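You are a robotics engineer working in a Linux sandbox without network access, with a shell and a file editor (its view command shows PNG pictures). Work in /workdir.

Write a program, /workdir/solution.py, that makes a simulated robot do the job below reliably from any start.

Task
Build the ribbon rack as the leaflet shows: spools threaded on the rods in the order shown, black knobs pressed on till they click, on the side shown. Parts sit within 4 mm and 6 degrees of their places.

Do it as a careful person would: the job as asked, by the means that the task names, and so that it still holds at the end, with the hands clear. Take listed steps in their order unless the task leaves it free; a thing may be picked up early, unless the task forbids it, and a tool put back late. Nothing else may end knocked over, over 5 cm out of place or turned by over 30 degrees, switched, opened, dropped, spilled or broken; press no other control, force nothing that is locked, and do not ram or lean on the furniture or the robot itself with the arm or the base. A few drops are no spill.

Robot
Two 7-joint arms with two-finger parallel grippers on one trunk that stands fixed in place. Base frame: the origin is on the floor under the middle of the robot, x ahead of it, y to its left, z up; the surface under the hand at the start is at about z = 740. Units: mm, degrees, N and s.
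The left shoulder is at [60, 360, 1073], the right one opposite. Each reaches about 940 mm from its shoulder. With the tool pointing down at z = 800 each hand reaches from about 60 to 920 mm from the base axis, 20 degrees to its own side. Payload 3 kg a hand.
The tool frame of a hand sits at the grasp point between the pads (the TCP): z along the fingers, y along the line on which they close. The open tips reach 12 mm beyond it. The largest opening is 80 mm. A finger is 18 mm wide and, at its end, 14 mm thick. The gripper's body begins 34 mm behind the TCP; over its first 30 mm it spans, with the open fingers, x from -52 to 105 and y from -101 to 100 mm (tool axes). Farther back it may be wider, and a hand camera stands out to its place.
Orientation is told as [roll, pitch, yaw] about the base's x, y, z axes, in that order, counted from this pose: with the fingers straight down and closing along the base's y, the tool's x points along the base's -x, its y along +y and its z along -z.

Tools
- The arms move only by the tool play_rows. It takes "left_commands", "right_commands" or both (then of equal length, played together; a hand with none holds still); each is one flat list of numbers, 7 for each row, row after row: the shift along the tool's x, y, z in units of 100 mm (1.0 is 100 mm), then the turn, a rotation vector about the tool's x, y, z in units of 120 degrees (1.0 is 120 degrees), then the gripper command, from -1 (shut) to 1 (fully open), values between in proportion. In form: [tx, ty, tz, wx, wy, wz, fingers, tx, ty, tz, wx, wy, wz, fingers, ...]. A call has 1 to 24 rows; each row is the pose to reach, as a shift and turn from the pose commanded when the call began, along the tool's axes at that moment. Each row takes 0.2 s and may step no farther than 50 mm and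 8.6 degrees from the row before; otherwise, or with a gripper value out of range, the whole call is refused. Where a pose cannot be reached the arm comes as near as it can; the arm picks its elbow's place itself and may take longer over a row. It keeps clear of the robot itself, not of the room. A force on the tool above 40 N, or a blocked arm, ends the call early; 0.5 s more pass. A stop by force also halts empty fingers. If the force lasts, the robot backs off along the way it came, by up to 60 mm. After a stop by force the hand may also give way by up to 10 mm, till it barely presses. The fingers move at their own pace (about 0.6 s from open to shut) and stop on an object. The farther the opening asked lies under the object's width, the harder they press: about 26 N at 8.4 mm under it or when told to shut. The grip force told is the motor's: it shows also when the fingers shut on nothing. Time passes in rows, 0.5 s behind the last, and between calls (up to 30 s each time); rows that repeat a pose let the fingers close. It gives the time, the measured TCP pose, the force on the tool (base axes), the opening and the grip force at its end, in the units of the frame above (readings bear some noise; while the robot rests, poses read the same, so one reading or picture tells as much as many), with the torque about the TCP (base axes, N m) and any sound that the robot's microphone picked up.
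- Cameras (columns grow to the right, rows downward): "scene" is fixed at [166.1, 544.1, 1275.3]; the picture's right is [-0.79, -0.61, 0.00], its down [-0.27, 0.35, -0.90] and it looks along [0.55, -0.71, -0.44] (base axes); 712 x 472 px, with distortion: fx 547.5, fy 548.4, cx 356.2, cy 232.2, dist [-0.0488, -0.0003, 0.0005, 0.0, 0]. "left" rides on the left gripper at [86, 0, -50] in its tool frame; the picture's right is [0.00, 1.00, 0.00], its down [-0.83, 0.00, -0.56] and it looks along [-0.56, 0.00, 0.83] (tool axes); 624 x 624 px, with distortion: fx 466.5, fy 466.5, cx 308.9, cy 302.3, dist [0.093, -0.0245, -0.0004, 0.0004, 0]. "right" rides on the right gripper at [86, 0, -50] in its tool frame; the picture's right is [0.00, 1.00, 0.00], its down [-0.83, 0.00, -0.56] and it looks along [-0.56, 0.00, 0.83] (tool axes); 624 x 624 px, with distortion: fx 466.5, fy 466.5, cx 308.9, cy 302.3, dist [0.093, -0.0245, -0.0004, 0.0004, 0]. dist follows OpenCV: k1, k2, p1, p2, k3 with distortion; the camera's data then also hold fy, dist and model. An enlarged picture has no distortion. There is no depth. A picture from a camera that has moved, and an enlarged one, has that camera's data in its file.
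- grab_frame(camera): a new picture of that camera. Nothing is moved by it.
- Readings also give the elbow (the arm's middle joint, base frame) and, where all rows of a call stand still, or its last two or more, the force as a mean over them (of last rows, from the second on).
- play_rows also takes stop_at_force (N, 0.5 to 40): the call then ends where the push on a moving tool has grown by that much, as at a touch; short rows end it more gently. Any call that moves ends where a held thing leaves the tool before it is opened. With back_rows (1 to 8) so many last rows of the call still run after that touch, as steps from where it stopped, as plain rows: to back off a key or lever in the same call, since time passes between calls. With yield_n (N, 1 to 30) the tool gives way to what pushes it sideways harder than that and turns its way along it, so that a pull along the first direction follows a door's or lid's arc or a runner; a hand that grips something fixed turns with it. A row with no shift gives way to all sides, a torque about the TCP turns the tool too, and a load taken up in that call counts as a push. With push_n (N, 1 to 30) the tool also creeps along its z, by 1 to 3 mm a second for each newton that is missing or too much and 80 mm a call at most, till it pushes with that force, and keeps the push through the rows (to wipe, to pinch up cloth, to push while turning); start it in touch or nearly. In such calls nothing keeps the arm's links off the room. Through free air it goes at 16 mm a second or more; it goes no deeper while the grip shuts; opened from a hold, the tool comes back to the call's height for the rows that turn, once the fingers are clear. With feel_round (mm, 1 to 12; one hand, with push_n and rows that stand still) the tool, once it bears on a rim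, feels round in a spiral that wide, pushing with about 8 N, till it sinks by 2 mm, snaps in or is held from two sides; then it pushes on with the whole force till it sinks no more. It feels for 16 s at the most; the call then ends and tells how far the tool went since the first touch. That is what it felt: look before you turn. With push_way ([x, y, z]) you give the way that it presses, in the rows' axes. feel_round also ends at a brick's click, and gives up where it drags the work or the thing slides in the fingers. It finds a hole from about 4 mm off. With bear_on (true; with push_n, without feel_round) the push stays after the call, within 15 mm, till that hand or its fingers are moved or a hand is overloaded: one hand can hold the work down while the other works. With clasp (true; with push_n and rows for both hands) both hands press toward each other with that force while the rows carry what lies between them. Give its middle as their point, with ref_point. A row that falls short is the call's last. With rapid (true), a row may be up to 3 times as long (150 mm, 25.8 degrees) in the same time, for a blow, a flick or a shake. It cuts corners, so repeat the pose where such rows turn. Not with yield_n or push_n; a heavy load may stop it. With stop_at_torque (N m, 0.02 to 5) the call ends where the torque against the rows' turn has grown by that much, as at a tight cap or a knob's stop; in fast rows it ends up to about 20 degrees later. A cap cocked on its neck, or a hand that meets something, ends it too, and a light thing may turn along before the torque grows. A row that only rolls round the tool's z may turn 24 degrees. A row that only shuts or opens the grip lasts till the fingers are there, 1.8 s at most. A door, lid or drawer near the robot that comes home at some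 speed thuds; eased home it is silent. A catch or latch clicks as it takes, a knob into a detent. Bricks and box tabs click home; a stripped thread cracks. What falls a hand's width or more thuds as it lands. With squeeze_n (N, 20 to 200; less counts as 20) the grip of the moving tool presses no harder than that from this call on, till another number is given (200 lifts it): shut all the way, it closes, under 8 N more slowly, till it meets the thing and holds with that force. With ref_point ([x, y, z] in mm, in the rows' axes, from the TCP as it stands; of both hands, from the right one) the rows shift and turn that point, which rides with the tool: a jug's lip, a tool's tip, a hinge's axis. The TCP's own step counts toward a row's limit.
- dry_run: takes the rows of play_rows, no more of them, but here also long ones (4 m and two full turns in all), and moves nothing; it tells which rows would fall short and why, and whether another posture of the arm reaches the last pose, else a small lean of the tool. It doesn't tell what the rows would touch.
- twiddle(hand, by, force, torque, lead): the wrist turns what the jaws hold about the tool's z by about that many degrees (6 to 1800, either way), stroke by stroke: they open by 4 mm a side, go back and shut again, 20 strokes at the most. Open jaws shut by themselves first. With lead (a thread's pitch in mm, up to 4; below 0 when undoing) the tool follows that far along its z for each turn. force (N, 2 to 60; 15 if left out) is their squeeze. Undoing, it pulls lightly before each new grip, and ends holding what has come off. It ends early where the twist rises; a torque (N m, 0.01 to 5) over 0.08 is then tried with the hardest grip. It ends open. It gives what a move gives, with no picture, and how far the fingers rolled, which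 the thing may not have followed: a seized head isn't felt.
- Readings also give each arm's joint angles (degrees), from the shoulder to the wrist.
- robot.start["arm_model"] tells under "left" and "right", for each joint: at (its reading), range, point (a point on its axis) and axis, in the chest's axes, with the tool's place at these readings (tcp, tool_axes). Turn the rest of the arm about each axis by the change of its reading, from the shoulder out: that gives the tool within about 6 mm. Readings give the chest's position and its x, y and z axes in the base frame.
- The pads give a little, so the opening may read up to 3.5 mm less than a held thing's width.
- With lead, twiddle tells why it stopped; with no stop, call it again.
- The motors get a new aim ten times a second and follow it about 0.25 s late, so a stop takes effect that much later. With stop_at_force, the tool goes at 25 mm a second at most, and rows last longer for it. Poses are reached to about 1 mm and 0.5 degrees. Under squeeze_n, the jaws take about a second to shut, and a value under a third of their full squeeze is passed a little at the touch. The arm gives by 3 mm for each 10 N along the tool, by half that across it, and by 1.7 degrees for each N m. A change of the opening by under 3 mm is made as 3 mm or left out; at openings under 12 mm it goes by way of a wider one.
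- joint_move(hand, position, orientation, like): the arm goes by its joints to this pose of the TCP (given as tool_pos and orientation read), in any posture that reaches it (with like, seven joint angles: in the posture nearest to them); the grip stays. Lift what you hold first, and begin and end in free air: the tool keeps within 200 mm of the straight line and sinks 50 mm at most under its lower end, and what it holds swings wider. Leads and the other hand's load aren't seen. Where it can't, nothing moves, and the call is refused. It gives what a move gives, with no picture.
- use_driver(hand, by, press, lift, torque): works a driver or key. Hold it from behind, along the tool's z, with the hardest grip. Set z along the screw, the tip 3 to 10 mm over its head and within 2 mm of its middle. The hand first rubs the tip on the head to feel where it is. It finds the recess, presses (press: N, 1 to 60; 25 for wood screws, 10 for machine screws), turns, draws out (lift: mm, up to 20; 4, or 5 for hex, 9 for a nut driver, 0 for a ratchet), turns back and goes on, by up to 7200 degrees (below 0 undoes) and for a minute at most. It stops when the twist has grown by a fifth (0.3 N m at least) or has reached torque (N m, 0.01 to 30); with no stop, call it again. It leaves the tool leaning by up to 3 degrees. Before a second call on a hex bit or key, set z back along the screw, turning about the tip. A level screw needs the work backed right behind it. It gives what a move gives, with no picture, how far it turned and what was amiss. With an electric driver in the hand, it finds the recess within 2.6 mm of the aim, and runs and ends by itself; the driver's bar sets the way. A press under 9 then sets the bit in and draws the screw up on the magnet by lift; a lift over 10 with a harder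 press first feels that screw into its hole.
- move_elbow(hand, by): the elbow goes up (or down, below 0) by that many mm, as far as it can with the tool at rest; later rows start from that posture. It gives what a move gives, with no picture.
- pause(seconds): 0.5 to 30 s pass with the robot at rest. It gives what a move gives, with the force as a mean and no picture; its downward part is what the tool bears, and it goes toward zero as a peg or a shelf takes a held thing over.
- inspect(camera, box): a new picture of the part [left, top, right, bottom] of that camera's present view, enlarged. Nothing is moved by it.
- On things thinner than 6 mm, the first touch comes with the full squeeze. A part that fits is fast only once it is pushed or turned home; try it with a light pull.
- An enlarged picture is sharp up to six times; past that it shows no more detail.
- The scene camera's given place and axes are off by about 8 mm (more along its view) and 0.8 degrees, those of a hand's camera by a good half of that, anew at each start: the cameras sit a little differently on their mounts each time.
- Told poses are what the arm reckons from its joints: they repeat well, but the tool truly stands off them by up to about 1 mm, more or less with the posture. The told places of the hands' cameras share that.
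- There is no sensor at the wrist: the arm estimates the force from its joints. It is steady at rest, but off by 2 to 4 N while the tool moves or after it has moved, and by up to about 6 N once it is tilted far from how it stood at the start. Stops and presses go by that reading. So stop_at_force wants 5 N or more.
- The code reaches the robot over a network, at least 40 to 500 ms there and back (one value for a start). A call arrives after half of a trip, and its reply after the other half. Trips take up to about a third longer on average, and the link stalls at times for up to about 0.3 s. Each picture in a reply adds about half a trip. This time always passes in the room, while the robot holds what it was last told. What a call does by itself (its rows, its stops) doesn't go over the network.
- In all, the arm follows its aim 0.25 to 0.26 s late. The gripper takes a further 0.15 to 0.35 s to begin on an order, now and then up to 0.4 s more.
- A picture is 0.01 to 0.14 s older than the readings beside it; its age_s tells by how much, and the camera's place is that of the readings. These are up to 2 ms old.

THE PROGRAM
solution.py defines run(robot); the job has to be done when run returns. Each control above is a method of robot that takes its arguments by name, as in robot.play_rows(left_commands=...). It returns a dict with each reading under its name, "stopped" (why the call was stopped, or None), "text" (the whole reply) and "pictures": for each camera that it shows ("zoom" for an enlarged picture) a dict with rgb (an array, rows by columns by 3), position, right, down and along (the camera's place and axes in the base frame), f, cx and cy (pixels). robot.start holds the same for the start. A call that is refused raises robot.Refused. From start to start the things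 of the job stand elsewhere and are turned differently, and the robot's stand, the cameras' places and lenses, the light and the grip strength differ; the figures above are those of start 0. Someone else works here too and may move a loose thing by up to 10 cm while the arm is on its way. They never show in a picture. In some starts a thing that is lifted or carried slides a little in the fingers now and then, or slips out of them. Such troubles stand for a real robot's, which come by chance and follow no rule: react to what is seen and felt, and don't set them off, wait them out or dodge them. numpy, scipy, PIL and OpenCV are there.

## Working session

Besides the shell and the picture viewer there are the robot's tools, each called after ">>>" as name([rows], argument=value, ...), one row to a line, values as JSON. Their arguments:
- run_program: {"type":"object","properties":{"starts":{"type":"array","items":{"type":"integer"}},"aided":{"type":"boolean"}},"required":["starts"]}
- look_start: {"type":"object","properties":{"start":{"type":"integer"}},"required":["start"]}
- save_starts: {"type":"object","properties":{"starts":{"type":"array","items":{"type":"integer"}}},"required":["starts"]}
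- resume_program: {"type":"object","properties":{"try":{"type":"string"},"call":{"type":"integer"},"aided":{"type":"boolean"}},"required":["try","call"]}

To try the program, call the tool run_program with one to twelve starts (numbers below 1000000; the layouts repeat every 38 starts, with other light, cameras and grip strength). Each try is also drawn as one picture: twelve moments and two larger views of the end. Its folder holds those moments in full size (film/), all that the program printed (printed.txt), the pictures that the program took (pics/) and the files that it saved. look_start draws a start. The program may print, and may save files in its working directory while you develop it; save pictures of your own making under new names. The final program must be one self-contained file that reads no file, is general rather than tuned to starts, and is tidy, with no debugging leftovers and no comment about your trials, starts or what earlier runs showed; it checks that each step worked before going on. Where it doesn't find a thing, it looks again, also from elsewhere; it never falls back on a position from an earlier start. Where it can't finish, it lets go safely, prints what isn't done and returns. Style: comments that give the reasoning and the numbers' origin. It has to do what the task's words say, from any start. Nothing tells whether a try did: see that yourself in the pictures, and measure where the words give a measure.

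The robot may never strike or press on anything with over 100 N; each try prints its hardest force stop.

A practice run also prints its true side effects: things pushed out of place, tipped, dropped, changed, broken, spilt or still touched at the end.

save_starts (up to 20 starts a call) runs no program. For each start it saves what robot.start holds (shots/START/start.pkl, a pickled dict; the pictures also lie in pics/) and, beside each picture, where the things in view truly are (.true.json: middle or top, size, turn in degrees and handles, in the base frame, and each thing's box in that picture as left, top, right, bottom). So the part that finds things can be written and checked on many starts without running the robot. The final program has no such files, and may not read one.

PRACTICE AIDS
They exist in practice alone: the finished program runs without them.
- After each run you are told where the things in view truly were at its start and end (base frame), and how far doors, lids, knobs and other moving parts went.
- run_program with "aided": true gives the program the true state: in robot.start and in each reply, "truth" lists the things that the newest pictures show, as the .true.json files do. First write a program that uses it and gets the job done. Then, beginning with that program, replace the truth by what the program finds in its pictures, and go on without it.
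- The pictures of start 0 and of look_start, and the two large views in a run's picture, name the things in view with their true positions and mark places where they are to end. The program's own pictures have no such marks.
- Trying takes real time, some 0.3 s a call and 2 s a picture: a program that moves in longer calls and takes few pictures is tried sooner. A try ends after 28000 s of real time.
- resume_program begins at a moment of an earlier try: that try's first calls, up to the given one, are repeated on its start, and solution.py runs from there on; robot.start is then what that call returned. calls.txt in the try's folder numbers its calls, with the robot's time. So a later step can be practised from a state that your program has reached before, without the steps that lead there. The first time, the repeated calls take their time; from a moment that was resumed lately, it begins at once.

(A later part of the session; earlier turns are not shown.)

```bash
cd /workdir && cat src/p1*.py src/p2*.py
```

```text
"""Builds the ribbon rack of the leaflet with two arms and their hand cameras.

The leaflet's steps: 1 the base, 2 two sides into its slots, 3 two cross rails
into the sides' seats, 4 the upper rod, 5 the lower rod.  Each rod is threaded
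where it stands in its holder, closed with a black knob, and laid in the notches
with the knob on the right, seen from the rack's low end.

Every step goes the same way: find the part by fitting its edges to a picture,
choose a grip that the arm can make at both ends of the way without touching
anything, look at how the part lies in the fingers, set it in by feel, and look
at the result.  Units are mm, degrees and N; a pose is a 4 x 4 matrix.
"""
import itertools
from collections import namedtuple

import cv2
import numpy as np
from scipy.sparse.csgraph import dijkstra
from scipy.spatial import ConvexHull
from scipy.spatial.transform import Rotation


class Trouble(Exception):
    """An attempt went wrong; the caller may look again and retry."""


# --------------------------------------------------------------------------
# Poses and convex solids
# --------------------------------------------------------------------------

X_AXIS, Y_AXIS, Z_AXIS = np.eye(3)
FINGERS_DOWN = np.diag([-1.0, 1.0, -1.0, 1.0])      # the tool at orientation [0, 0, 0]


def unit(v):
    return v / (np.linalg.norm(v, axis=-1, keepdims=True) + 1e-12)


def shift(x=0.0, y=0.0, z=0.0):
    T = np.eye(4)
    T[:3, 3] = x, y, z
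    return T


def axis_rotation(axis, angle):
    """Rotation matrices about the x, y or z axis (0, 1, 2), for one angle or many (radians)."""
    i, j = (axis + 1) % 3, (axis + 2) % 3
    R = np.zeros(np.shape(angle) + (3, 3))
    R[..., axis, axis] = 1
    R[..., i, i] = R[..., j, j] = np.cos(angle)
    R[..., j, i] = np.sin(angle)
    R[..., i, j] = -R[..., j, i]
    return R


def pose(R, p=(0, 0, 0)):
    T = shift(*p)
    T[:3, :3] = R
    return T


def turn(axis, degrees):
    return pose(axis_rotation('xyz'.index(axis), np.radians(degrees)))


def twist(six):
    """The pose made of a shift and a rotation vector in degrees."""
    return pose(Rotation.from_rotvec(six[3:6], degrees=True).as_matrix(), six[:3])


def untwist(T):
    return np.r_[T[:3, 3], Rotation.from_matrix(T[:3, :3]).as_rotvec(degrees=True)]


def inv(T):
    return pose(T[:3, :3].T, -T[:3, 3] @ T[:3, :3])


def carry(T, points):
    return np.asarray(points, float) @ T[:3, :3].T + T[:3, 3]


def raised(T, height):
    return shift(z=height) @ T


def blend(start, goal, share):
    return start @ twist(share * untwist(inv(start) @ goal))


def heading(v):
    return np.degrees(np.arctan2(v[1], v[0]))


def angle_between(a, b):
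    return np.degrees(np.arccos(np.clip(unit(a) @ unit(b), -1, 1)))


def wrap(degrees, period=360):
    return (degrees + period / 2) % period - period / 2


def flat_pose(x, y, z, yaw):
    return shift(x, y, z) @ turn('z', yaw)


def axis_pose(p, axis):
    """A pose at p whose z is the given axis and whose x is level."""
    z = unit(np.asarray(axis, float))
    x = unit(np.cross(Z_AXIS, z)) if abs(z[2]) < 0.9999 else unit(X_AXIS - z[0] * z)
    return pose(np.c_[x, np.cross(z, x), z], p)


def hand_pose(p, yaw, lean=0.0):
    """Fingers down at p, the camera behind them as seen along yaw.

    A positive lean swings the fingers forward, which lowers the camera.
    """
    return flat_pose(*p, yaw) @ turn('y', -lean) @ FINGERS_DOWN


def box(xs, ys, zs):
    return np.array(list(itertools.product(xs, ys, zs)), float)


def ring(radius, z, count=16):
    a = np.arange(count) * 2 * np.pi / count
    return np.c_[radius * np.cos(a), radius * np.sin(a), np.full(count, float(z))]


def lathe(*profile):
    return np.vstack([ring(r, z) for r, z in profile])


class Solid:
    """The convex hull of some points, kept as the planes that bound it."""

    def __init__(self, corners):
        hull = ConvexHull(corners)
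        self.corners, self.faces = np.asarray(corners, float), hull.simplices
        planes = np.unique(hull.equations.round(5) + 0.0, axis=0)
        self.normals, self.offsets = planes[:, :3], planes[:, 3]
        self.middle = (self.corners.min(0) + self.corners.max(0)) / 2
        self.radius = np.linalg.norm(self.corners - self.middle, axis=1).max()

    def distance(self, points):
        """How far the points lie outside; near an edge this errs on the small side."""
        return (self.normals @ points.T + self.offsets[:, None]).max(0)

    def blocks(self, eye, points, grow=0.0):
        """Which of the lines from the eye to the points pass through the solid."""
        start = self.normals @ eye + self.offsets - grow
        rate = (points - eye) @ self.normals.T + 1e-9
        at = -start / rate
        enter = np.where(rate < 0, at, 0).max(1)
        leave = np.where(rate > 0, at, 1).min(1)
        return np.maximum(enter, 0) < np.minimum(leave, 1)

    def tops(self, at, places):
        """The solid's height at these (x, y) when it has this pose; -inf beside it."""
        normals = self.normals @ at[:3, :3].T
        upward = normals[:, 2] + 1e-9
        bounds = (normals @ at[:3, 3] - self.offsets - places @ normals[:, :2].T) / upward
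        top, bottom = bounds[..., upward > 0].min(-1), bounds[..., upward < 0].max(-1)
        return np.where(top > bottom, top, -np.inf)

    def skin(self, spacing):
        """Points that cover the surface about so far apart."""
        found = [self.corners]
        for a, b, c in self.corners[self.faces]:
            n = int(2 * max(map(np.linalg.norm, (a - b, b - c, c - a))) / spacing) + 1
            i, j = np.triu_indices(n + 1)
            found.append(a + np.outer(i, b - a) / n + np.outer(j - i, c - a) / n)
        found = np.vstack(found)
        first = np.unique(np.round(found / spacing), axis=0, return_index=True)[1]
        return np.vstack([self.corners, found[first]])


# --------------------------------------------------------------------------
# The kit and the room.  All sizes were measured in enlarged pictures.
# --------------------------------------------------------------------------

BENCH_Z, MAT_Z = 740.0, 749.0
# The mat's frame: its origin lies on the mat midway between the sides' stands,
# x points to the back wall, y to the left.
MAT_X, MAT_Y = (-236.0, 104.0), (-377.5, 379.5)
BENCH_FRONT = -285.0
STANDS = (138.0, -138.0)                       # y of the stands that hold the sides
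HOLDERS = ((-180.0, 110.0), (-180.0, -110.0))  # the blocks in which the rods stand

# The base's frame, which is the rack's: x toward the tall end, y to the left.
SLOT_Y, SLOT_FLOOR, BASE_TOP = 62.25, 4.0, 18.0
# A side's upper outline as (x, height over its foot).  The rail seats are 13 wide
# and 8 deep; the rods' notches are U-shaped and widen at the mouth.
SIDE_OUTLINE = [(-90, 45), (-82.5, 45), (-82.5, 37), (-69.5, 37), (-69.5, 45), (-62, 45),
                (-49, 66), (-41, 66), (-37.5, 61), (-37.5, 49), (-34.5, 44), (-25.5, 44),
                (-22.5, 49), (-22.5, 61), (-19, 66), (-8, 70), (9, 111), (19, 111),
                (22.5, 106), (22.5, 94), (25.5, 89), (34.5, 89), (37.5, 94), (37.5, 106),
                (41, 111), (51, 113), (62, 125), (69.5, 125), (69.5, 117), (82.5, 117),
                (82.5, 125), (90, 125)]
# A rail's outline, with the notches that go over the sides.
RAIL_OUTLINE = [(-80, 0), (-68.5, 0), (-68.5, 6), (-55.5, 6), (-55.5, 0), (55.5, 0), (55.5, 6),
                (68.5, 6), (68.5, 0), (80, 0), (80, 20), (-80, 20)]
# Where a rail's underside and a rod's axis come to lie, as (x, z) in the rack's frame.
RAIL_PLACES = {'front': (-76.0, SLOT_FLOOR + 37 - 6), 'rear': (76.0, SLOT_FLOOR + 117 - 6)}
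ROD_PLACES = {'upper': (30.0, SLOT_FLOOR + 95), 'lower': (-30.0, SLOT_FLOOR + 50)}
# The leaflet's order, from the rod's wooden head to the black knob.
SPOOL_ORDER = {'upper': ('blue', 'purple', 'pink', 'white', 'black'),
               'lower': ('red', 'orange', 'yellow', 'green', 'teal')}

# Turned parts as (radius, z).  A knob is shaped like the rod's own head; z runs from
# its closed end to the flange with the socket.
KNOB_PROFILE = [(0, 0), (9, 0), (12, 2.5), (12, 12.5), (7, 14.5), (7, 28.5), (11, 30.5),
                (11, 32), (0, 32)]
ROD_PROFILE = KNOB_PROFILE[:-1] + [(5, 32), (5, 144.5), (3.5, 146), (0, 146)]
KNOB_LENGTH, ROD_LENGTH = 32.0, 146.0
LOADED_LENGTH = 167.0          # knob home: the two necks then lie as far apart as the slots
SPOOL_RADIUS, SPOOL_HEIGHT = 28.0, 20.0
SPOOL_RINGS = (6.1, 11.1, 22.8, 28.0)   # hole, card, coloured label, card


def side_slab(x0, x1, *tops):
    """A convex piece of a side between x0 and x1 under the given upper corners."""
    return [(x, y, z) for x, z in ((x0, 0), (x1, 0), *tops) for y in (-6, 6)]


def heap(*outline):
    """A crumpled cloth beside the mat: low at its hem, higher within."""
    middle = np.mean(outline, 0)
    return [(*(middle + (corner - middle) * size), z) for corner in outline
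            for size, z in ((1, -20), (1, 8), (0.75, 35))]


SOLIDS = {kind: [Solid(corners) for corners in pieces] for kind, pieces in {
    'base': [box((-102, 102), (-85, 85), (0, BASE_TOP))],
    'side': [side_slab(-90, -62, (-90, 45), (-62, 45)),
             side_slab(-62, -8, (-62, 45), (-49, 66), (-8, 70)),
             side_slab(-8, 51, (-8, 70), (9, 111), (51, 113)),
             side_slab(51, 90, (51, 113), (62, 125), (90, 125))],
    'rail': [box((-80, 80), (-6, 6), (0, 20))],
    'spool': [lathe((SPOOL_RADIUS, -10), (SPOOL_RADIUS, 10))],
    'knob': [lathe(*KNOB_PROFILE[1:5]), lathe(*KNOB_PROFILE[4:6]), lathe(*KNOB_PROFILE[5:8])],
    'rod': [lathe(*ROD_PROFILE[1:5]), lathe(*ROD_PROFILE[4:6]), lathe(*ROD_PROFILE[5:8]),
            lathe(*ROD_PROFILE[8:11])],
    'loaded rod': [lathe((12, 0), (12, LOADED_LENGTH)),
                   lathe((SPOOL_RADIUS, 32), (SPOOL_RADIUS, 135))],
    'stand': [box((-99, 99), (-17.3, 17.3), (0, 12))],
    'holder': [box((-24, 24), (-24, 24), (0, 9))],
    'mat': [box(MAT_X, MAT_Y, (-30, 0))],
    'bench': [box((-900, 300), (-900, 900), (-60, BENCH_Z - MAT_Z))],
    'room': [box((102, 300), (-475, 475), (76, 106)),                    # the leaflet's ledge
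             [(x, y, z) for x, z in ((121, 100), (193, 390), (300, 390), (300, 100))
              for y in (-475, 475)],                                     # leaflets
             box((195, 300), (-600, 600), (-60, 900)),                   # back wall
             box((0, 300), (-600, 600), (515, 900)),                     # shelf with its lamp
             box((-340, 300), (-900, -565), (-60, 1200)),                # cabinet
             box((-340, 300), (565, 900), (-60, 1200))],                 # left wall
    'unseen': [box((-260, 120), (-420, 420), (-60, 160))],
    'cloths': [heap((-105, 452), (-65, 402), (50, 422), (90, 490), (75, 560), (-40, 600)),
               heap((-95, -390), (-30, -387), (25, -397), (62, -415), (72, -450), (40, -570),
                    (-230, -570), (-230, -440))],
}.items()}
# The mat as it is laid out at the start.
SOLIDS['layout'] = [Solid(solid.corners + (0, y, 0))
                    for solid in SOLIDS['side'] + SOLIDS['stand'] for y in STANDS]
BOARDS, SMALL_PARTS = ('side', 'rail'), ('spool', 'rail', 'knob')
SKINS = {kind: np.vstack([solid.skin(6) for solid in SOLIDS[kind]])
         for kind in ('side', 'loaded rod', *SMALL_PARTS)}


def middle_of(kind):
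    corners = np.vstack([solid.corners for solid in SOLIDS[kind]])
    return (corners.min(0) + corners.max(0)) / 2


def resting(kind, point, yaw, roll=0):
    """The pose of a part that lies level with its middle over the point.

    A board stands on its lower edge unless it is rolled.  A knob's flange is smaller than its
    head, so its axis dips toward that.
    """
    dip = {'knob': 92.5, 'loaded rod': 90}.get(kind, 0)
    T = turn('y', dip) @ turn('x', roll) @ shift(*-middle_of(kind))
    return flat_pose(*point, yaw) @ raised(T, -carry(T, SKINS[kind])[:, 2].min())


class Thing:
    """Something whose shape is known, with its pose as last seen."""

    def __init__(self, kind, at, name=None):
        self.kind, self.name = kind, name or kind
        self.carrier = None      # the part that it is built on, or the arm that holds it
        self.place = at          # its pose on the carrier, or else in the room
        self.witnesses = []      # the views that showed how it lies, if it lies askew

    @property
    def at(self):
        return self.carrier.at @ self.place if self.carrier else self.place

    @at.setter
    def at(self, T):
        self.place = inv(self.carrier.at) @ T if self.carrier else T

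    def join(self, carrier):
        """From now on it moves with the carrier; with None it is loose again."""
        at = self.at
        self.carrier, self.witnesses = carrier, []
        self.at = at

    @property
    def solids(self):
        return SOLIDS[self.kind]

    @property
    def middle(self):
        return carry(self.at, middle_of(self.kind))

    @property
    def skin(self):
        return carry(self.at, SKINS[self.kind])

    def is_at(self, wanted, distance, angle):
        """Is it within so many mm and degrees of this pose, or of one that looks the same?"""
        T = inv(wanted) @ self.at
        x, z = angle_between(T[:3, 0], X_AXIS), angle_between(T[:3, 2], Z_AXIS)
        slant = {'side': max(x, z), 'rail': max(min(x, 180 - x), z),
                 'spool': min(z, 180 - z)}.get(self.kind, z)
        middle = middle_of(self.kind)
        return np.linalg.norm(carry(T, middle) - middle) < distance and slant < angle


def clearance(points, radii, things, enough=40.0):
    """The smallest gap between some balls (radius 0 for points) and the things."""
    middle = (points.min(0) + points.max(0)) / 2
    spread = np.linalg.norm(points.max(0) - middle) + np.max(radii)
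    gap = enough
    for thing in things:
        back, local = inv(thing.at), None
        centre = carry(back, middle)
        for solid in thing.solids:
            if (solid.normals @ centre + solid.offsets).max() - spread < gap:
                local = carry(back, points) if local is None else local
                gap = min(gap, (solid.distance(local) - radii).min())
    return gap
```

```bash
cd /workdir && cat src/p3*.py
```

```text
# --------------------------------------------------------------------------
# An arm: its shape, its postures and its moves
# --------------------------------------------------------------------------

# The links with all joints at zero, as arm_model gives them: shoulder to elbow,
# elbow to wrist, wrist to TCP.  The joints turn about z, y, z, y, z, y, z.
UPPER_ARM = np.array([82.5, 0, 316])
FOREARM = np.array([-82.5, 0, 384])
WRIST_TO_TCP = np.array([-88.0, 0, 207])
LEAST_ELBOW_BEND = 38      # at 27 degrees the arm is stretched and loses a direction
LIMIT_MARGIN = 4

# The hand in the tool's frame, from the robot's description and pictures of the hand.
SOLIDS['finger'] = [
    Solid(box((-9, 9), (0, 14), (-7, 12))),
    Solid(np.vstack([box((-9, 9), (4, 14), (-7,)), box((-11, 11), (4, 26), (-24, -34))]))]
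FINGER_SKIN = np.vstack([solid.skin(4) for solid in SOLIDS['finger']])
SOLIDS['hand'] = [Solid(corners) for corners in (
    np.vstack([box((-21, 21), (-101, 101), (-34,)), box((-32, 32), (-103, 103), (-80, -126))]),
    box((-52, -20), (-19, 19), (-41, -84)),
    [(x, y, z) for x, z in ((106, -50), (92, -44), (73, -62), (86, -84), (108, -70), (25, -104),
                            (25, -86)) for y in (-18, 18)])]
HAND_SKIN = np.vstack([solid.skin(8) for solid in SOLIDS['hand']])
# The camera in the tool's frame: x to the picture's right, y down, z along its view.
CAMERA = shift(86, 0, -50) @ turn('y', -34.2) @ turn('z', 90)
OPEN = 80.0
HAND_BALLS = 5
TRUNK_FRONT = 130.0


def finger_skin(gap):
    right = FINGER_SKIN + [0, gap / 2, 0]
    return np.vstack([right, right * [1, -1, 1]])


def hand_things(tool, gap):
    """The two fingers and the hand's body."""
    return ([Thing('finger', tool @ turn('z', half) @ shift(y=gap / 2)) for half in (0, 180)]
            + [Thing('hand', tool)])


def hand_clearance(tool, gap, things):
    return min(clearance(carry(tool, skin), 0, things) for skin in (finger_skin(gap), HAND_SKIN))


class Link:
    """Passes calls on to the robot and keeps the sounds that come with any reply."""

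    def __init__(self, robot):
        self.robot, self.start, self.Refused = robot, robot.start, robot.Refused
        self.heard = []

    def call(self, name, **arguments):
        reply = getattr(self.robot, name)(**arguments)
        if reply.get('heard'):
            self.heard.append(str(reply['heard']))
        return reply


class Arm:
    def __init__(self, robot, side):
        self.robot, self.side = robot, side
        model = robot.start['arm_model'][side]
        self.shoulder = np.add(robot.start['chest position'], model['point'][0])
        self.limits = np.array(model['range'])
        sign = np.sign(model['axis'][0][2])      # the left arm's z joints count the other way
        self.signs = np.array([sign, 1, sign, 1, sign, 1, sign])
        self.note(robot.start)
        self.asked_gap = OPEN
        self.partner = None          # the other arm
        self.held = None             # the thing in the fingers
        self.held_gap = 0.0          # the opening when the fingers had shut on it
        self.grip = None             # the grip by which it was taken
        self.mount = np.zeros(6)     # how the camera truly sits against its told place
        self.offsets = []            # the TCP as pictures tell it, less the TCP as moves tell it
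        self.outward = np.sign(self.shoulder[1])
        self.parked = self.posture_over(300 * self.outward)

    # ---- readings

    def note(self, reading, aim=None):
        """Rows count from the last aim; where that was not reached, from the hand's own pose."""
        self.reading = reading
        R = Rotation.from_euler('xyz', reading[self.side + '_orientation'], degrees=True)
        self.tool = pose(R.as_matrix(), reading[self.side + '_tool_pos']) @ FINGERS_DOWN
        short = reading['stopped'] or any('out of reach' in key for key in reading)
        self.aim = self.tool if aim is None or short else aim

    @property
    def joints(self):
        return np.array(self.reading[self.side + '_joint angles'])

    @property
    def gap(self):
        return self.reading[self.side + '_finger_gap']

    @property
    def at(self):
        return self.tool

    @property
    def hand(self):
        return hand_things(self.tool, self.gap)

    @property
    def has_dropped(self):
        """The fingers shut further when what they held has gone."""
        return self.held is not None and self.gap < self.held_gap - 5

    def check_grip(self):
        if self.has_dropped or self.held and 'left the tool' in str(self.reading['stopped']):
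            raise Trouble(f'the {self.held.name} has slipped out of the {self.side} hand')

    # ---- kinematics

    def links(self, joints):
        """The tool's pose, and each joint's frame and a point on its axis."""
        frames, R = [], np.eye(3)
        for i, angle in enumerate(np.radians(joints * self.signs)):
            R = R @ axis_rotation(1 if i % 2 else 2, angle)
            frames.append(R)
        elbow = self.shoulder + frames[2] @ UPPER_ARM
        wrist = elbow + frames[3] @ FOREARM
        tcp = wrist + frames[5] @ WRIST_TO_TCP
        return pose(R, tcp), frames, np.array([self.shoulder] * 3 + [elbow, wrist, wrist, tcp])

    def balls(self, joints):
        """The tool's pose, and balls (centres, radii) that cover the arm and, last, the hand."""
        tool, frames, points = self.links(joints)
        elbow, wrist = points[3], points[4]
        # The forearm's last third is a plate on the wrist's inner side, and a handle stands
        # off the flange.
        plate = [(0, -y * self.outward, z, radius) for y, z, radius in (
            (20, -180, 62), (65, -120, 52), (75, -60, 52), (75, 0, 55), (0, 0, 60))]
        parts = [(elbow, frames[3], [(0, 0, 0, 80), (-82, 0, 60, 65), (-82, 0, 140, 62)]),
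                 (wrist, frames[4], plate),
                 (tool[:3, 3], tool[:3, :3], [(0, 0, -140, 50), (0, 0, -180, 50), (0, 0, -220, 54),
                                              (0, 0, -245, 50), (0, -65, -135, 32)]),
                 (tool[:3, 3], tool[:3, :3], [(0, -60, -80, 65), (0, 60, -80, 65), (0, 0, -80, 65),
                                              (80, 0, -70, 40), (0, 0, -10, 65)])]
        centres = np.vstack([p + np.array(balls)[:, :3] @ R.T for p, R, balls in parts])
        return tool, centres, np.concatenate([np.array(balls)[:, 3] for _, _, balls in parts])

    def within_limits(self, joints):
        return ((joints > self.limits[:, 0] + LIMIT_MARGIN).all(-1)
                & (joints < self.limits[:, 1] - LIMIT_MARGIN).all(-1)
                & (joints[..., 3] > LEAST_ELBOW_BEND))

    def awkwardness(self, joints):
        """Low for an upright elbow, far from the joints' ends and from singular postures."""
        def short(value, wanted):
            return np.clip(1 - value / wanted, 0, None) ** 2
        room = np.minimum(joints - self.limits[:, 0], self.limits[:, 1] - joints)
        return (4 * short(room, 25).sum(-1) + 4 * short(joints[..., 3] - 27, 35)
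                + 4 * short(np.abs(joints[..., 5]), 30)
                + (joints[..., 2] / 70) ** 2 + (joints[..., 4] / 160) ** 2)

    def postures(self, tool):
        """All postures that reach the pose, the least awkward first.

        With the last joint fixed the wrist's place is known, which gives the elbow's bend;
        the other joints follow in closed form, in two ways each for wrist and shoulder.
        """
        q7 = np.radians(np.arange(*self.limits[6], 1.5)) * self.signs[6]
        R6 = tool[:3, :3] @ axis_rotation(2, -q7)
        reach = tool[:3, 3] - R6 @ WRIST_TO_TCP - self.shoulder
        upper, fore = np.linalg.norm(UPPER_ARM), np.linalg.norm(FOREARM)
        straight = np.radians(angle_between(UPPER_ARM, FOREARM))
        with np.errstate(invalid='ignore'):
            q4 = straight + np.arccos(((reach ** 2).sum(1) - upper ** 2 - fore ** 2) / (2 * upper * fore))
            in4 = axis_rotation(1, -q4) @ UPPER_ARM + FOREARM
            in6 = np.einsum('nji,nj->ni', R6, reach)
            first = np.arcsin(-in6[:, 1] / in4[:, 0])
        found = []
        for q5, flip in itertools.product((first, np.pi - first), (1, -1)):
            q6 = np.arctan2(in4[:, 0] * np.cos(q5), in4[:, 2]) - np.arctan2(in6[:, 0], in6[:, 2])
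            R3 = R6 @ axis_rotation(1, -q6) @ axis_rotation(2, -q5) @ axis_rotation(1, -q4)
            q1 = np.arctan2(flip * R3[:, 1, 2], flip * R3[:, 0, 2])
            q2 = flip * np.arccos(np.clip(R3[:, 2, 2], -1, 1))
            q3 = np.arctan2(flip * R3[:, 2, 1], -flip * R3[:, 2, 0])
            found.append(np.c_[wrap(np.degrees(np.c_[q1, q2, q3, q4, q5, q6])), np.degrees(q7)])
        found = np.vstack(found) * self.signs
        found = found[self.within_limits(found)]
        return found[np.argsort(self.awkwardness(found))]

    def posture_over(self, y):
        """A resting posture: the hand at this y, drawn back above the bench's front edge."""
        return self.postures(hand_pose((450, y, 1030), 0))[0]

    def choices(self, tool, near, count=5):
        """A few postures for the pose that differ well, easy ones near the given one first."""
        found = self.postures(tool)
        found = found[np.argsort(self.awkwardness(found) + (((found - near) / 150) ** 2).sum(1))]
        for _ in range(count):
            if len(found):
                yield found[0]
                found = found[np.abs(found - found[0]).max(1) > 20]

    def follow(self, joints, goal):
        """The posture in which straight rows from these joints arrive, or None.

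        The robot's own solver moves the joints about as little as it can, and so does this.
        """
        for _ in range(40):
            tool, frames, points = self.links(joints)
            error = untwist(inv(tool) @ goal)
            size = max(np.linalg.norm(error[:3]) / 30, np.linalg.norm(error[3:]) / 8)
            if size < 0.005:
                return joints if self.within_limits(joints) else None
            axes = np.array([R[:, 1 if i % 2 else 2] for i, R in enumerate(frames)])
            axes *= self.signs[:, None]
            rates = np.c_[np.radians(np.cross(axes, tool[:3, 3] - points)) @ tool[:3, :3],
                          axes @ tool[:3, :3]]
            step = np.linalg.lstsq(rates.T, error / max(size, 1), rcond=None)[0]
            joints = joints + step / max(np.abs(step).max() / 10, 1)
        return None

    # ---- moves

    def play(self, goal, step=45.0, turn_step=8.0, rest=0, **options):
        """Straight rows to a pose.  Returns why the robot stopped early, or None."""
        while True:
            way = untwist(inv(self.aim) @ goal)
            count = int(max(np.linalg.norm(way[:3]) / step, np.linalg.norm(way[3:]) / turn_step)) + 1
            now = min(count, 24 - rest)
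            parts = list(range(1, now + 1)) + [now] * rest
            rows = [[*(way[:3] * k / count / 100), *(way[3:] * k / count / 120),
                     2 * self.asked_gap / OPEN - 1] for k in parts]
            before = self.tool
            self.note(self.robot.call(
                'play_rows', **{self.side + '_commands': np.ravel(rows).tolist()}, **options),
                self.aim @ twist(way * now / count))
            log('  rows', self.side, self.tool[:3, 3].round(1), 'err', untwist(inv(goal) @ self.tool).round(1), 'F', np.array(self.reading[self.side + '_force']), 'gap', self.gap, self.joints.round().astype(int), options or '', extras(self.reading))  #DBG
            self.check_grip()
            if self.reading['stopped'] or now == count:
                return self.reading['stopped']
            if np.abs(untwist(inv(before) @ self.tool)).max() < 1:
                return 'out of reach'

    def glide(self, goal, **options):
        """A straight move that is meant to touch nothing."""
        stopped = self.play(goal, **options)
        if stopped or np.linalg.norm(self.tool[:3, 3] - goal[:3, 3]) > 5:
            raise Trouble(f'the {self.side} hand did not get through: {stopped or "out of reach"}')

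    def set_fingers(self, gap):
        """Only the fingers move; such a row lasts till they are there."""
        self.asked_gap = float(np.clip(gap, 0, OPEN))
        self.note(self.robot.call(
            'play_rows', **{self.side + '_commands': [0.0] * 6 + [2 * self.asked_gap / OPEN - 1]}), self.aim)
        log('  fingers', self.side, gap, '->', self.gap, 'grip', self.reading[self.side + '_grasp_force'], 'F', np.array(self.reading[self.side + '_force']), extras(self.reading))  #DBG

    def wait(self, seconds):
        self.note(self.robot.call('pause', seconds=seconds), self.aim)

    def look(self):
        """A picture from the hand's camera; an enlarged one is free of distortion."""
        reply = self.robot.call('inspect', camera=self.side, box=[0, 0, 624, 624])
        picture = reply['pictures']['zoom']
        # The camera's told pose is finer than the tool's, but stands off it by a fixed bit.
        axes = Rotation.from_matrix(np.c_[picture['right'], picture['down'], picture['along']])
        seen = pose(axes.as_matrix(), picture['position']) @ inv(CAMERA)
        self.offsets.append(seen[:3, 3] - self.reading[self.side + '_tool_pos'])
        self.tool = shift(*-np.median(self.offsets, 0)) @ seen
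        save_view(self, reply)  #DBG
        return View(self, picture)

    def swing(self, joints):
        """A move by the joints to a posture.  Tells whether the robot took it on."""
        tool = self.links(joints)[0]
        R = Rotation.from_matrix((tool @ FINGERS_DOWN)[:3, :3])
        try:
            self.note(self.robot.call(
                'joint_move', hand=self.side, position=tool[:3, 3].tolist(),
                orientation=R.as_euler('xyz', degrees=True).tolist(), like=joints.tolist()), tool)
        except self.robot.Refused:
            log('  swing REFUSED', self.side, joints.round())  #DBG
            return False
        log('  swing', self.side, self.tool[:3, 3].round(1), 'err', untwist(inv(tool) @ self.tool).round(1), 'gap', self.gap, self.joints.round().astype(int), 'dq', np.abs(self.joints - joints).max().round(1), 't', self.reading['t'], extras(self.reading))  #DBG
        self.check_grip()
        if self.reading['stopped']:
            raise Trouble(f'the {self.side} arm was stopped: {self.reading["stopped"]}')
        return True
```

```bash
cd /workdir && cat src/p4*.py
```

```text
# --------------------------------------------------------------------------
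# Seeing: a known shape is found by laying its edges on those of a picture
# --------------------------------------------------------------------------

def loop(corners):
    return list(zip(corners, corners[1:] + corners[:1]))


def rectangle(xs, ys, z):
    return loop([(xs[0], ys[0], z), (xs[1], ys[0], z), (xs[1], ys[1], z), (xs[0], ys[1], z)])


def board(outline):
    """The edges of a board 12 thick that is sawn to this outline, midway on their bevels."""
    faces = [loop([(x, y, z) for x, z in outline]) for y in (-5.7, 5.7)]
    return faces[0] + faces[1] + [((x, -5.7, z), (x, 5.7, z)) for x, z in outline]


def circles(rings):
    """Short chords stand for circles; they are set out so that their middles lie on them."""
    lines = []
    for radius, z in rings:
        count = int(12 + 1.5 * radius)
        lines += loop(list(ring(radius / np.cos(np.pi / count), z, count)))
    return lines


def sampled(lines, spacing):
    """Points along the lines, and the lines' directions there."""
    points, directions = [], []
    for a, b in np.array(lines, float):
        count = max(int(np.linalg.norm(b - a) / spacing), 1)
        points.append(a + np.outer((np.arange(count) + 0.5) / count, b - a))
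        directions.append(np.tile(unit(b - a), (count, 1)))
    return np.vstack(points), np.vstack(directions)


PROFILES = {'knob': KNOB_PROFILE[1:-1], 'rod': ROD_PROFILE[1:-1],
            'spool': [(SPOOL_RADIUS, -10), (SPOOL_RADIUS, 10)],
            'loaded rod': (KNOB_PROFILE[1:-1] + [(SPOOL_RADIUS, z) for z in range(33, 134, 20)]
                           + [(r, LOADED_LENGTH - z) for r, z in KNOB_PROFILE[-2:0:-1]])}
EDGES = {
    'layout': sampled(rectangle(MAT_X, MAT_Y, 0)
                      + sum((rectangle((x - 24, x + 24), (y - 24, y + 24), 9) for x, y in HOLDERS), []) * 3
                      + sum((rectangle((-99, 99), (y - 17.3, y + 17.3), 12) for y in STANDS), [])
                      + [np.add(line, (0, y, 0)) for line in board(SIDE_OUTLINE) for y in STANDS], 8),
    'base': sampled(sum((rectangle((-102, 102), (-85, 85), z) for z in (0, BASE_TOP)), [])
                    + sum((rectangle((-90.5, 90.5), (y - 6.5, y + 6.5), BASE_TOP)
                           for y in (-SLOT_Y, SLOT_Y)), []), 4),
    'side': sampled(board([(90, 0), (-90, 0)] + SIDE_OUTLINE), 3),
    'side in a slot': sampled(board([(90, 13), (-90, 13)] + SIDE_OUTLINE), 3),
    # Long straight edges are everywhere, so a rail's ends count threefold.
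    'rail': sampled([(a, b) for a, b in board(RAIL_OUTLINE)
                     for _ in range(3 if abs(a[0] + b[0]) == 160 else 1)], 3),
    'spool': sampled(circles((r, z) for r in SPOOL_RINGS for z in (-10, 10)), 9),
    'knob': sampled(circles(PROFILES['knob']), 9),
    'rod': sampled(circles(PROFILES['rod']), 9),
    'loaded rod': sampled(circles(PROFILES['loaded rod']), 9),
}


def flanks(profile, eye):
    """The straight parts of a turned thing's outline, as seen from the eye (in its frame)."""
    lines = []
    for (r0, z0), (r1, z1) in zip(profile, profile[1:]):
        if abs(z1 - z0) > 4:
            grazing = (r0 + (r1 - r0) * (eye[2] - z0) / (z1 - z0)) / (np.hypot(*eye[:2]) + 1e-9)
            for sign in (1, -1):
                a = np.arctan2(eye[1], eye[0]) + sign * np.arccos(np.clip(grazing, -1, 1))
                lines.append([(r * np.cos(a), r * np.sin(a), z) for r, z in ((r0, z0), (r1, z1))])
    return sampled(lines, 2)


class View:
    """A picture from a hand's camera."""

    def __init__(self, arm, picture):
        self.arm, self.tool = arm, arm.tool
        self.f, self.centre = picture['f'], np.array([picture['cx'], picture['cy']])
        self.image = cv2.GaussianBlur(np.float32(picture['rgb']), (0, 0), 0.8)
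        self.size = np.array(self.image.shape[1::-1])
        self.hands = arm.hand[:2] + arm.partner.hand

    @property
    def pose(self):
        return self.tool @ CAMERA @ twist(self.arm.mount)

    def project(self, points):
        local = carry(inv(self.pose), points)
        return local[..., :2] / np.maximum(local[..., 2:], 1e-3) * self.f + self.centre

    def colours(self, pixels, image=None):
        """The picture's colours at a table of pixel positions."""
        return cv2.remap(self.image if image is None else image, np.float32(pixels), None,
                         cv2.INTER_LINEAR, borderMode=cv2.BORDER_REPLICATE)

    def colour(self, points):
        """The median colour of some points in the room."""
        return np.median(self.colours(self.project(points)[None])[0], 0)

    def edge_field(self, image, soft):
        """An image's edges as complex numbers: twice the direction across, and a strength up to 1."""
        shade = np.log(image + 25)
        slope = cv2.Sobel(shade, cv2.CV_32F, 1, 0) + 1j * cv2.Sobel(shade, cv2.CV_32F, 0, 1)
        field = (slope ** 2).sum(2)
        return field / (np.abs(field) + soft)

    def edge_maps(self):
        """For eight directions: how well an edge within a few pixels runs that way.

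        Where edges abound, as in the wood's grain, they count less.
        """
        field, maps = self.edge_field(self.image, 0.25), []
        for way in np.arange(8) * np.pi / 8:
            along = np.maximum((field * np.exp(-2j * way)).real, 0) ** 2 / (np.abs(field) + 1e-6)
            near = cv2.GaussianBlur(cv2.dilate(np.float32(along), np.ones((5, 5))), (0, 0), 1.5)
            maps.append(near - 0.5 * cv2.GaussianBlur(near, (0, 0), 15))
        return np.array(maps)

    def hidden(self, points, things, grow):
        """Which points lie behind one of the things."""
        eye, found = self.pose[:3, 3], np.zeros(len(points), bool)
        rays = unit(points - eye)
        for thing in things:
            back = inv(thing.at)
            for solid in thing.solids:
                miss = np.linalg.norm(np.cross(rays, carry(thing.at, solid.middle) - eye), axis=1)
                near = np.flatnonzero((miss < solid.radius + 3 * abs(grow)) & ~found)
                if len(near):
                    found[near] = solid.blocks(carry(back, eye), carry(back, points[near]), grow)
        return found

    def shows(self, points, things=()):
        """Which points are in the picture and not behind a hand or these things."""
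        pixels = self.project(points)
        inside = ((pixels > 6) & (pixels < self.size - 7)).all(1)
        # Stop short of the points, so that what they rest on does not count as hiding them.
        short = points[inside] + 4 * unit(self.pose[:3, 3] - points[inside])
        inside[inside] = ~self.hidden(short, [*self.hands, *things], 0.8)
        return inside


class Edges:
    """The edges of a thing that a view should show, and where the picture has them."""

    def __init__(self, view, thing, others):
        self.view, self.thing = view, thing
        eye = view.pose[:3, 3]
        points, directions = EDGES[thing.kind]
        if thing.kind == 'side':
            slots = [other for other in others if other.kind in ('base', 'stand')]
            if clearance(carry(thing.at, [(0, 0, 6)]), 0, slots) < 0:
                points, directions = EDGES['side in a slot']
        if thing.kind in PROFILES:
            more = flanks(PROFILES[thing.kind], carry(inv(thing.at), eye))
            points, directions = np.vstack([points, more[0]]), np.vstack([directions, more[1]])
        world, along = carry(thing.at, points), directions @ thing.at[:3, :3].T
        rays = unit(world - eye)
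        across = np.cross(rays, along)
        keep = np.linalg.norm(across, axis=1) > 0.25           # not seen end-on
        keep &= ~view.hidden(world - rays, [thing], -0.45 if thing.kind in BOARDS else -0.15)
        if thing.kind == 'knob':       # black on black: only its outline can be seen
            beside = [view.hidden(world + 50 * rays + side * unit(across), [thing], 0)
                      for side in (1, -1)]
            keep &= ~(beside[0] & beside[1])
        self.share = keep.sum()
        keep &= view.shows(world, [other for other in others if other is not thing])
        self.share = keep.sum() / max(self.share, 1)           # how much of it is in view
        self.points = points[keep]
        step = unit(view.project(world + 0.1 * along) - view.project(world))[keep]
        self.normals = step[:, ::-1] * [1, -1]
        for rider in others:           # what is built on the base helps to place it
            if rider.carrier is thing and thing.kind == 'base':
                more = Edges(view, rider, others)
                self.points = np.vstack([self.points, carry(rider.place, more.points)])
                self.normals = np.vstack([self.normals, more.normals])
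        self.found = self.pixels
        self.weights = np.zeros(len(self.points))

    @property
    def pixels(self):
        return self.view.project(carry(self.thing.at, self.points))

    @property
    def misses(self):
        """How far the picture's edges lie from the thing's, in pixels."""
        return ((self.found - self.pixels) * self.normals).sum(1)

    def rates(self, frame):
        """Pixels that each edge moves per mm or degree that the thing moves in this frame."""
        camera, world = self.view.pose, carry(self.thing.at, self.points)
        local = carry(inv(camera), world)
        slope = (self.normals * local[:, :2]).sum(1) / local[:, 2]
        pull = np.c_[self.normals, -slope] * self.view.f / local[:, 2:] @ camera[:3, :3].T
        return np.c_[pull @ frame[:3, :3],
                     np.radians(np.cross(world - frame[:3, 3], pull)) @ frame[:3, :3]]

    def contrast(self, reach):
        """Across each edge, pixel by pixel: the step in colour as a share of the brightness."""
        lines = self.pixels[:, None] + self.normals[:, None] * np.arange(-reach - 1, reach + 2)[:, None]
        along = self.normals[:, None, ::-1] * [1.5, -1.5]
        left, middle, right = (self.view.colours(lines + k * along) for k in (-1, 0, 1))
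        mean = (left + middle + right) / 3
        step = np.linalg.norm(mean[:, 2:] - mean[:, :-2], axis=2)
        step -= 0.5 * np.linalg.norm(left - right, axis=2)[:, 1:-1]     # an edge that runs another way
        return np.maximum(step, 0) / (mean.mean((1, 2))[:, None] + 40)

    def match(self, reach):
        """Pair each edge with the picture's nearest strong one."""
        steps = self.contrast(reach + 1)
        before, here, after = steps[:, :-2], steps[:, 1:-1], steps[:, 2:]
        offsets = np.arange(-reach, reach + 1)
        merit = np.sqrt(here) * np.exp(-(offsets / reach) ** 2) * (here >= before) * (here > after)
        best = np.arange(len(steps)), merit.argmax(1)
        fine = (after - before)[best] / (2 * np.maximum(2 * here - before - after, 1e-6)[best])
        self.found = self.pixels + self.normals * (offsets[best[1]] + np.clip(fine, -0.5, 0.5))[:, None]
        self.weights = (merit[best] > 0) * np.clip((here[best] - 0.03) / 0.07, 0, 1)

    @property
    def support(self):
        """The share of the edges that the picture bears out, to 0.6 mm or a pixel and a bit."""
        if len(self.points) < 12:
            return 0.0
        pixels_per_mm = self.view.f / np.linalg.norm(self.thing.middle - self.view.pose[:3, 3])
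        return np.mean(self.weights * (np.abs(self.misses) < max(1.2, 0.6 * pixels_per_mm)))


class Guess:
    """Where a thing is thought to be, give or take (x, y, z, and turns about them).

    The spread counts along the given frame's axes.  By default that lies at the thing's middle
    and has the thing's own axes, for a board with z turned up however the board lies.
    """

    def __init__(self, thing, spread, frame=None):
        self.thing, self.spread = thing, np.array(spread, float)
        if frame is None:
            frame = (flat_pose(*thing.middle, heading(thing.at[:3, 0])) if thing.kind in BOARDS
                     else pose(thing.at[:3, :3], thing.middle))
        self.frame = frame
        self.relative = inv(self.frame) @ thing.at
        self.change = np.zeros(6)

    @property
    def moved_frame(self):
        return shift(*(self.frame[:3, :3] @ self.change[:3])) @ self.frame

    def move(self, by):
        self.change = self.change + by
        self.thing.at = self.frame @ twist(self.change) @ self.relative


MOUNT_SPREAD = np.array([5, 5, 5, 0.6, 0.6, 0.6])      # as the robot's description gives it


def adjust(guesses, matches, arm=None):
    """Least squares: move the things, and the arm's camera if given, onto the matched edges."""
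    spread = np.concatenate([guess.spread for guess in guesses] + [MOUNT_SPREAD] * (arm is not None))
    columns = {guess.thing: 6 * i for i, guess in enumerate(guesses)}
    for _ in range(4 if arm is None else 12):
        state = np.concatenate([g.change for g in guesses] + ([arm.mount] if arm else []))
        normal, right = np.diag(spread ** -2.0), -state / spread ** 2
        for edges in matches:
            at = columns[edges.thing]
            rates = np.zeros((len(edges.points), len(spread)))
            rates[:, at:at + 6] = edges.rates(guesses[at // 6].moved_frame)
            if arm:
                rates[:, -6:] = -edges.rates(edges.view.pose)
            misses = edges.misses
            # Stray edges count little; neighbouring points err alike, hence 1.5 pixels.
            scale = max(0.5, 1.5 * np.median(np.abs(misses)))
            weighted = rates.T * edges.weights / (1 + (misses / scale) ** 2) / 1.5 ** 2
            normal, right = normal + weighted @ rates, right + weighted @ misses
        step = np.linalg.solve(normal, right)
        for i, guess in enumerate(guesses):
            guess.move(step[6 * i:6 * i + 6])
        if arm:
            arm.mount = arm.mount + step[-6:]


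def search(guess, matches):
    """Try random moves within the guess's spread, ever more finely around the best."""
    rates = np.vstack([edges.rates(guess.moved_frame) for edges in matches])
    blur = np.sqrt(((rates * guess.spread) ** 2).sum(1).mean())
    reach = int(min(3 * blur + 4, 150))
    steps = np.vstack([edges.contrast(reach) for edges in matches])
    steps = np.float32(steps / (steps + 0.15))
    moves, width = np.zeros((1, 6)), guess.spread
    random = np.random.default_rng(0)
    while blur > 1:
        blur /= 2.5
        soft = cv2.GaussianBlur(steps, (0, 1), max(blur / 3, 0.5))
        moves = np.vstack([moves, moves[random.integers(len(moves), size=2500)]
                           + random.normal(size=(2500, 6)) * width])
        at = np.clip(np.rint(moves @ rates.T) + reach, 0, 2 * reach).astype(int)
        merit = soft[np.arange(len(soft)), at].mean(1) - 0.004 * ((moves / guess.spread) ** 2).sum(1)
        moves, width = moves[np.argsort(-merit)[:40]], width / 2.5
    guess.move(moves[0])


def fit_views(thing, views, others, spread, frame=None):
    """Move the thing to where the views show it, and return its matched edges in each."""
    guess = Guess(thing, spread, frame)
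    for reach in (None, 5, 3, 2):
        matches = [Edges(view, thing, others) for view in views]
        seen = [edges for edges in matches if len(edges.points) >= 12]
        if not seen:
            break
        if reach is None:
            search(guess, seen)
        else:
            for edges in seen:
                edges.match(reach)
            adjust([guess], seen)
    return matches


def fit(thing, view, others, spread, frame=None):
    return fit_views(thing, [view], others, spread, frame)[0]


class Plan:
    """A view redrawn from above at one level, over the part of the bench that it shows."""
    CELL = 1.5

    def __init__(self, view, level, known=()):
        eye = view.pose[:3, 3]
        coarse = np.stack(np.meshgrid(np.arange(400, 940, 3.0), np.arange(-640, 560, 3.0), [level],
                                      indexing='ij'), -1)[:, :, 0]
        # What is known already is left out, down to the mat.
        deep = eye + (coarse - eye) * (eye[2] - MAT_Z) / (eye[2] - level)
        clear = view.shows(deep.reshape(-1, 3), known).reshape(coarse.shape[:2])
        left, top, width, height = cv2.boundingRect(cv2.dilate(np.uint8(clear), np.ones((21, 21))))
        part = slice(top, top + max(height, 1)), slice(left, left + max(width, 1))
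        self.clear = clear[part].repeat(2, 0).repeat(2, 1)
        cells = np.dstack([*np.indices(self.clear.shape), np.zeros(self.clear.shape)])
        self.points = coarse[top, left] + self.CELL * cells
        pixels_per_cell = self.CELL * view.f / abs(eye[2] - level)
        self.image = view.colours(view.project(self.points),
                                  cv2.GaussianBlur(view.image, (0, 0), 0.3 * pixels_per_cell))

    def likely_places(self, kind, top, yaws, count):
        """Where the edges of a thing's upper face, at this height in its frame, fit best.

        An edge is written as a complex number with twice its direction, so that a plain
        correlation rewards edges that run the right way and punishes those across.
        """
        shade = np.log(self.image + 25)
        slope = cv2.Sobel(shade, cv2.CV_32F, 0, 1) + 1j * cv2.Sobel(shade, cv2.CV_32F, 1, 0)
        field = -(slope ** 2).sum(2)
        field *= self.clear / (np.abs(field) + 0.25)
        field = cv2.GaussianBlur(np.float32(np.dstack([field.real, field.imag])), (0, 0), 0.8)
        points, directions = EDGES[kind]
        upper = np.abs(points[:, 2] - top) < (7 if kind == 'layout' else 0.1)
        half = int(np.hypot(*points[:, :2].T).max() / self.CELL) + 2
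        merits = []
        for yaw in yaws:
            R = turn('z', yaw)
            at = np.rint(carry(R, points[upper])[:, :2] / self.CELL).astype(int) + half
            way = (carry(R, directions[upper])[:, :2] @ [1, 1j]) ** 2
            pattern = np.zeros((2 * half + 1, 2 * half + 1, 2), np.float32)
            np.add.at(pattern, tuple(at.T), np.c_[way.real, way.imag] / upper.sum())
            merits.append(sum(cv2.filter2D(field[..., k], -1, pattern[..., k],
                                           borderType=cv2.BORDER_CONSTANT) for k in (0, 1)))
        merit, turns = np.max(merits, 0), np.argmax(merits, 0)
        peaks = np.argwhere((merit == cv2.dilate(merit, np.ones((13, 13)))) & (merit > 0.05))
        peaks = sorted(map(tuple, peaks), key=lambda peak: -merit[peak])[:count]
        return [flat_pose(*(self.points[peak] - [0, 0, top]), yaws[turns[peak]]) for peak in peaks]

    def dark_spots(self):
        """The middles of dark patches that are wide enough for a knob, the widest first."""
        brightness = self.image.max(2)
        dark = np.uint8(self.clear & (brightness < 0.55 * np.median(brightness)))
        width = cv2.GaussianBlur(cv2.distanceTransform(dark, cv2.DIST_L2, 3), (0, 0), 2) * self.CELL
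        spots = []
        while width.max() > 4:
            peak = np.unravel_index(width.argmax(), width.shape)
            spots.append(self.points[peak])
            width[np.linalg.norm(self.points - spots[-1], axis=2) < 26] = 0
        return spots


class Relief:
    """The heights of the known things around a point: the ground that a part may have fallen on."""
    CELL, INNER, BORDER = 5.0, 26, 21      # 130 mm each way, and half a side's length beyond

    def __init__(self, centre, things):
        half = self.INNER + self.BORDER
        places = centre[:2] + self.CELL * (np.dstack(np.indices((2 * half + 1,) * 2)) - half)
        self.heights = np.max([solid.tops(thing.at, places)
                               for thing in things for solid in thing.solids], 0)
        self.centre = centre
        self.places = places[self.BORDER:-self.BORDER, self.BORDER:-self.BORDER]

    def landings(self, skin):
        """For each place, where the origin of these points stops if they sink straight down."""
        skin = skin[np.argsort(skin[:, 2])]
        cells = np.rint(skin[:, :2] / self.CELL).astype(int) + self.BORDER
        lowest = np.unique(cells // 2, axis=0, return_index=True)[1]
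        size = len(self.places)
        heights = np.max([self.heights[i:i + size, j:j + size] - z
                          for (i, j), z in zip(cells[lowest], skin[lowest, 2])], 0)
        return np.dstack([self.places, heights])

    def likely_poses(self, view, kind, attitudes, count):
        """The poses in which a part that has landed here best accounts for the view's edges."""
        maps = view.edge_maps()
        camera = inv(view.pose)
        best, poses = np.full(self.places.shape[:2], -np.inf), np.zeros(self.places.shape[:2] + (4, 4))
        for attitude in attitudes:
            T = attitude @ shift(*-middle_of(kind))
            middles = self.landings(carry(T, SKINS[kind]))
            edges = Edges(view, Thing(kind, shift(*self.centre) @ T), [])
            some = slice(None, None, len(edges.points) // 60 + 1)
            ways = np.rint(np.angle(edges.normals[some] @ [1, 1j]) * len(maps) / np.pi).astype(int)
            local = (np.float32(carry(camera, middles))[:, :, None]
                     + np.float32(carry(T, edges.points[some]) @ camera[:3, :3].T))
            pixels = np.clip(local[..., :2] / local[..., 2:] * view.f + view.centre, 0, view.size - 1)
            merit = maps[ways % len(maps), np.int32(pixels[..., 1]), np.int32(pixels[..., 0])].mean(-1)
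            better = merit > best
            best[better], poses[better] = merit[better], T
            poses[better, :3, 3] += middles[better]
        peaks = np.argwhere(best == cv2.dilate(best, np.ones((3, 3))))
        log('   peaks', np.sort(best[tuple(peaks.T)])[::-1][:count])  #DBG
        return [poses[peak] for peak in sorted(map(tuple, peaks), key=lambda peak: -best[peak])[:count]]
```

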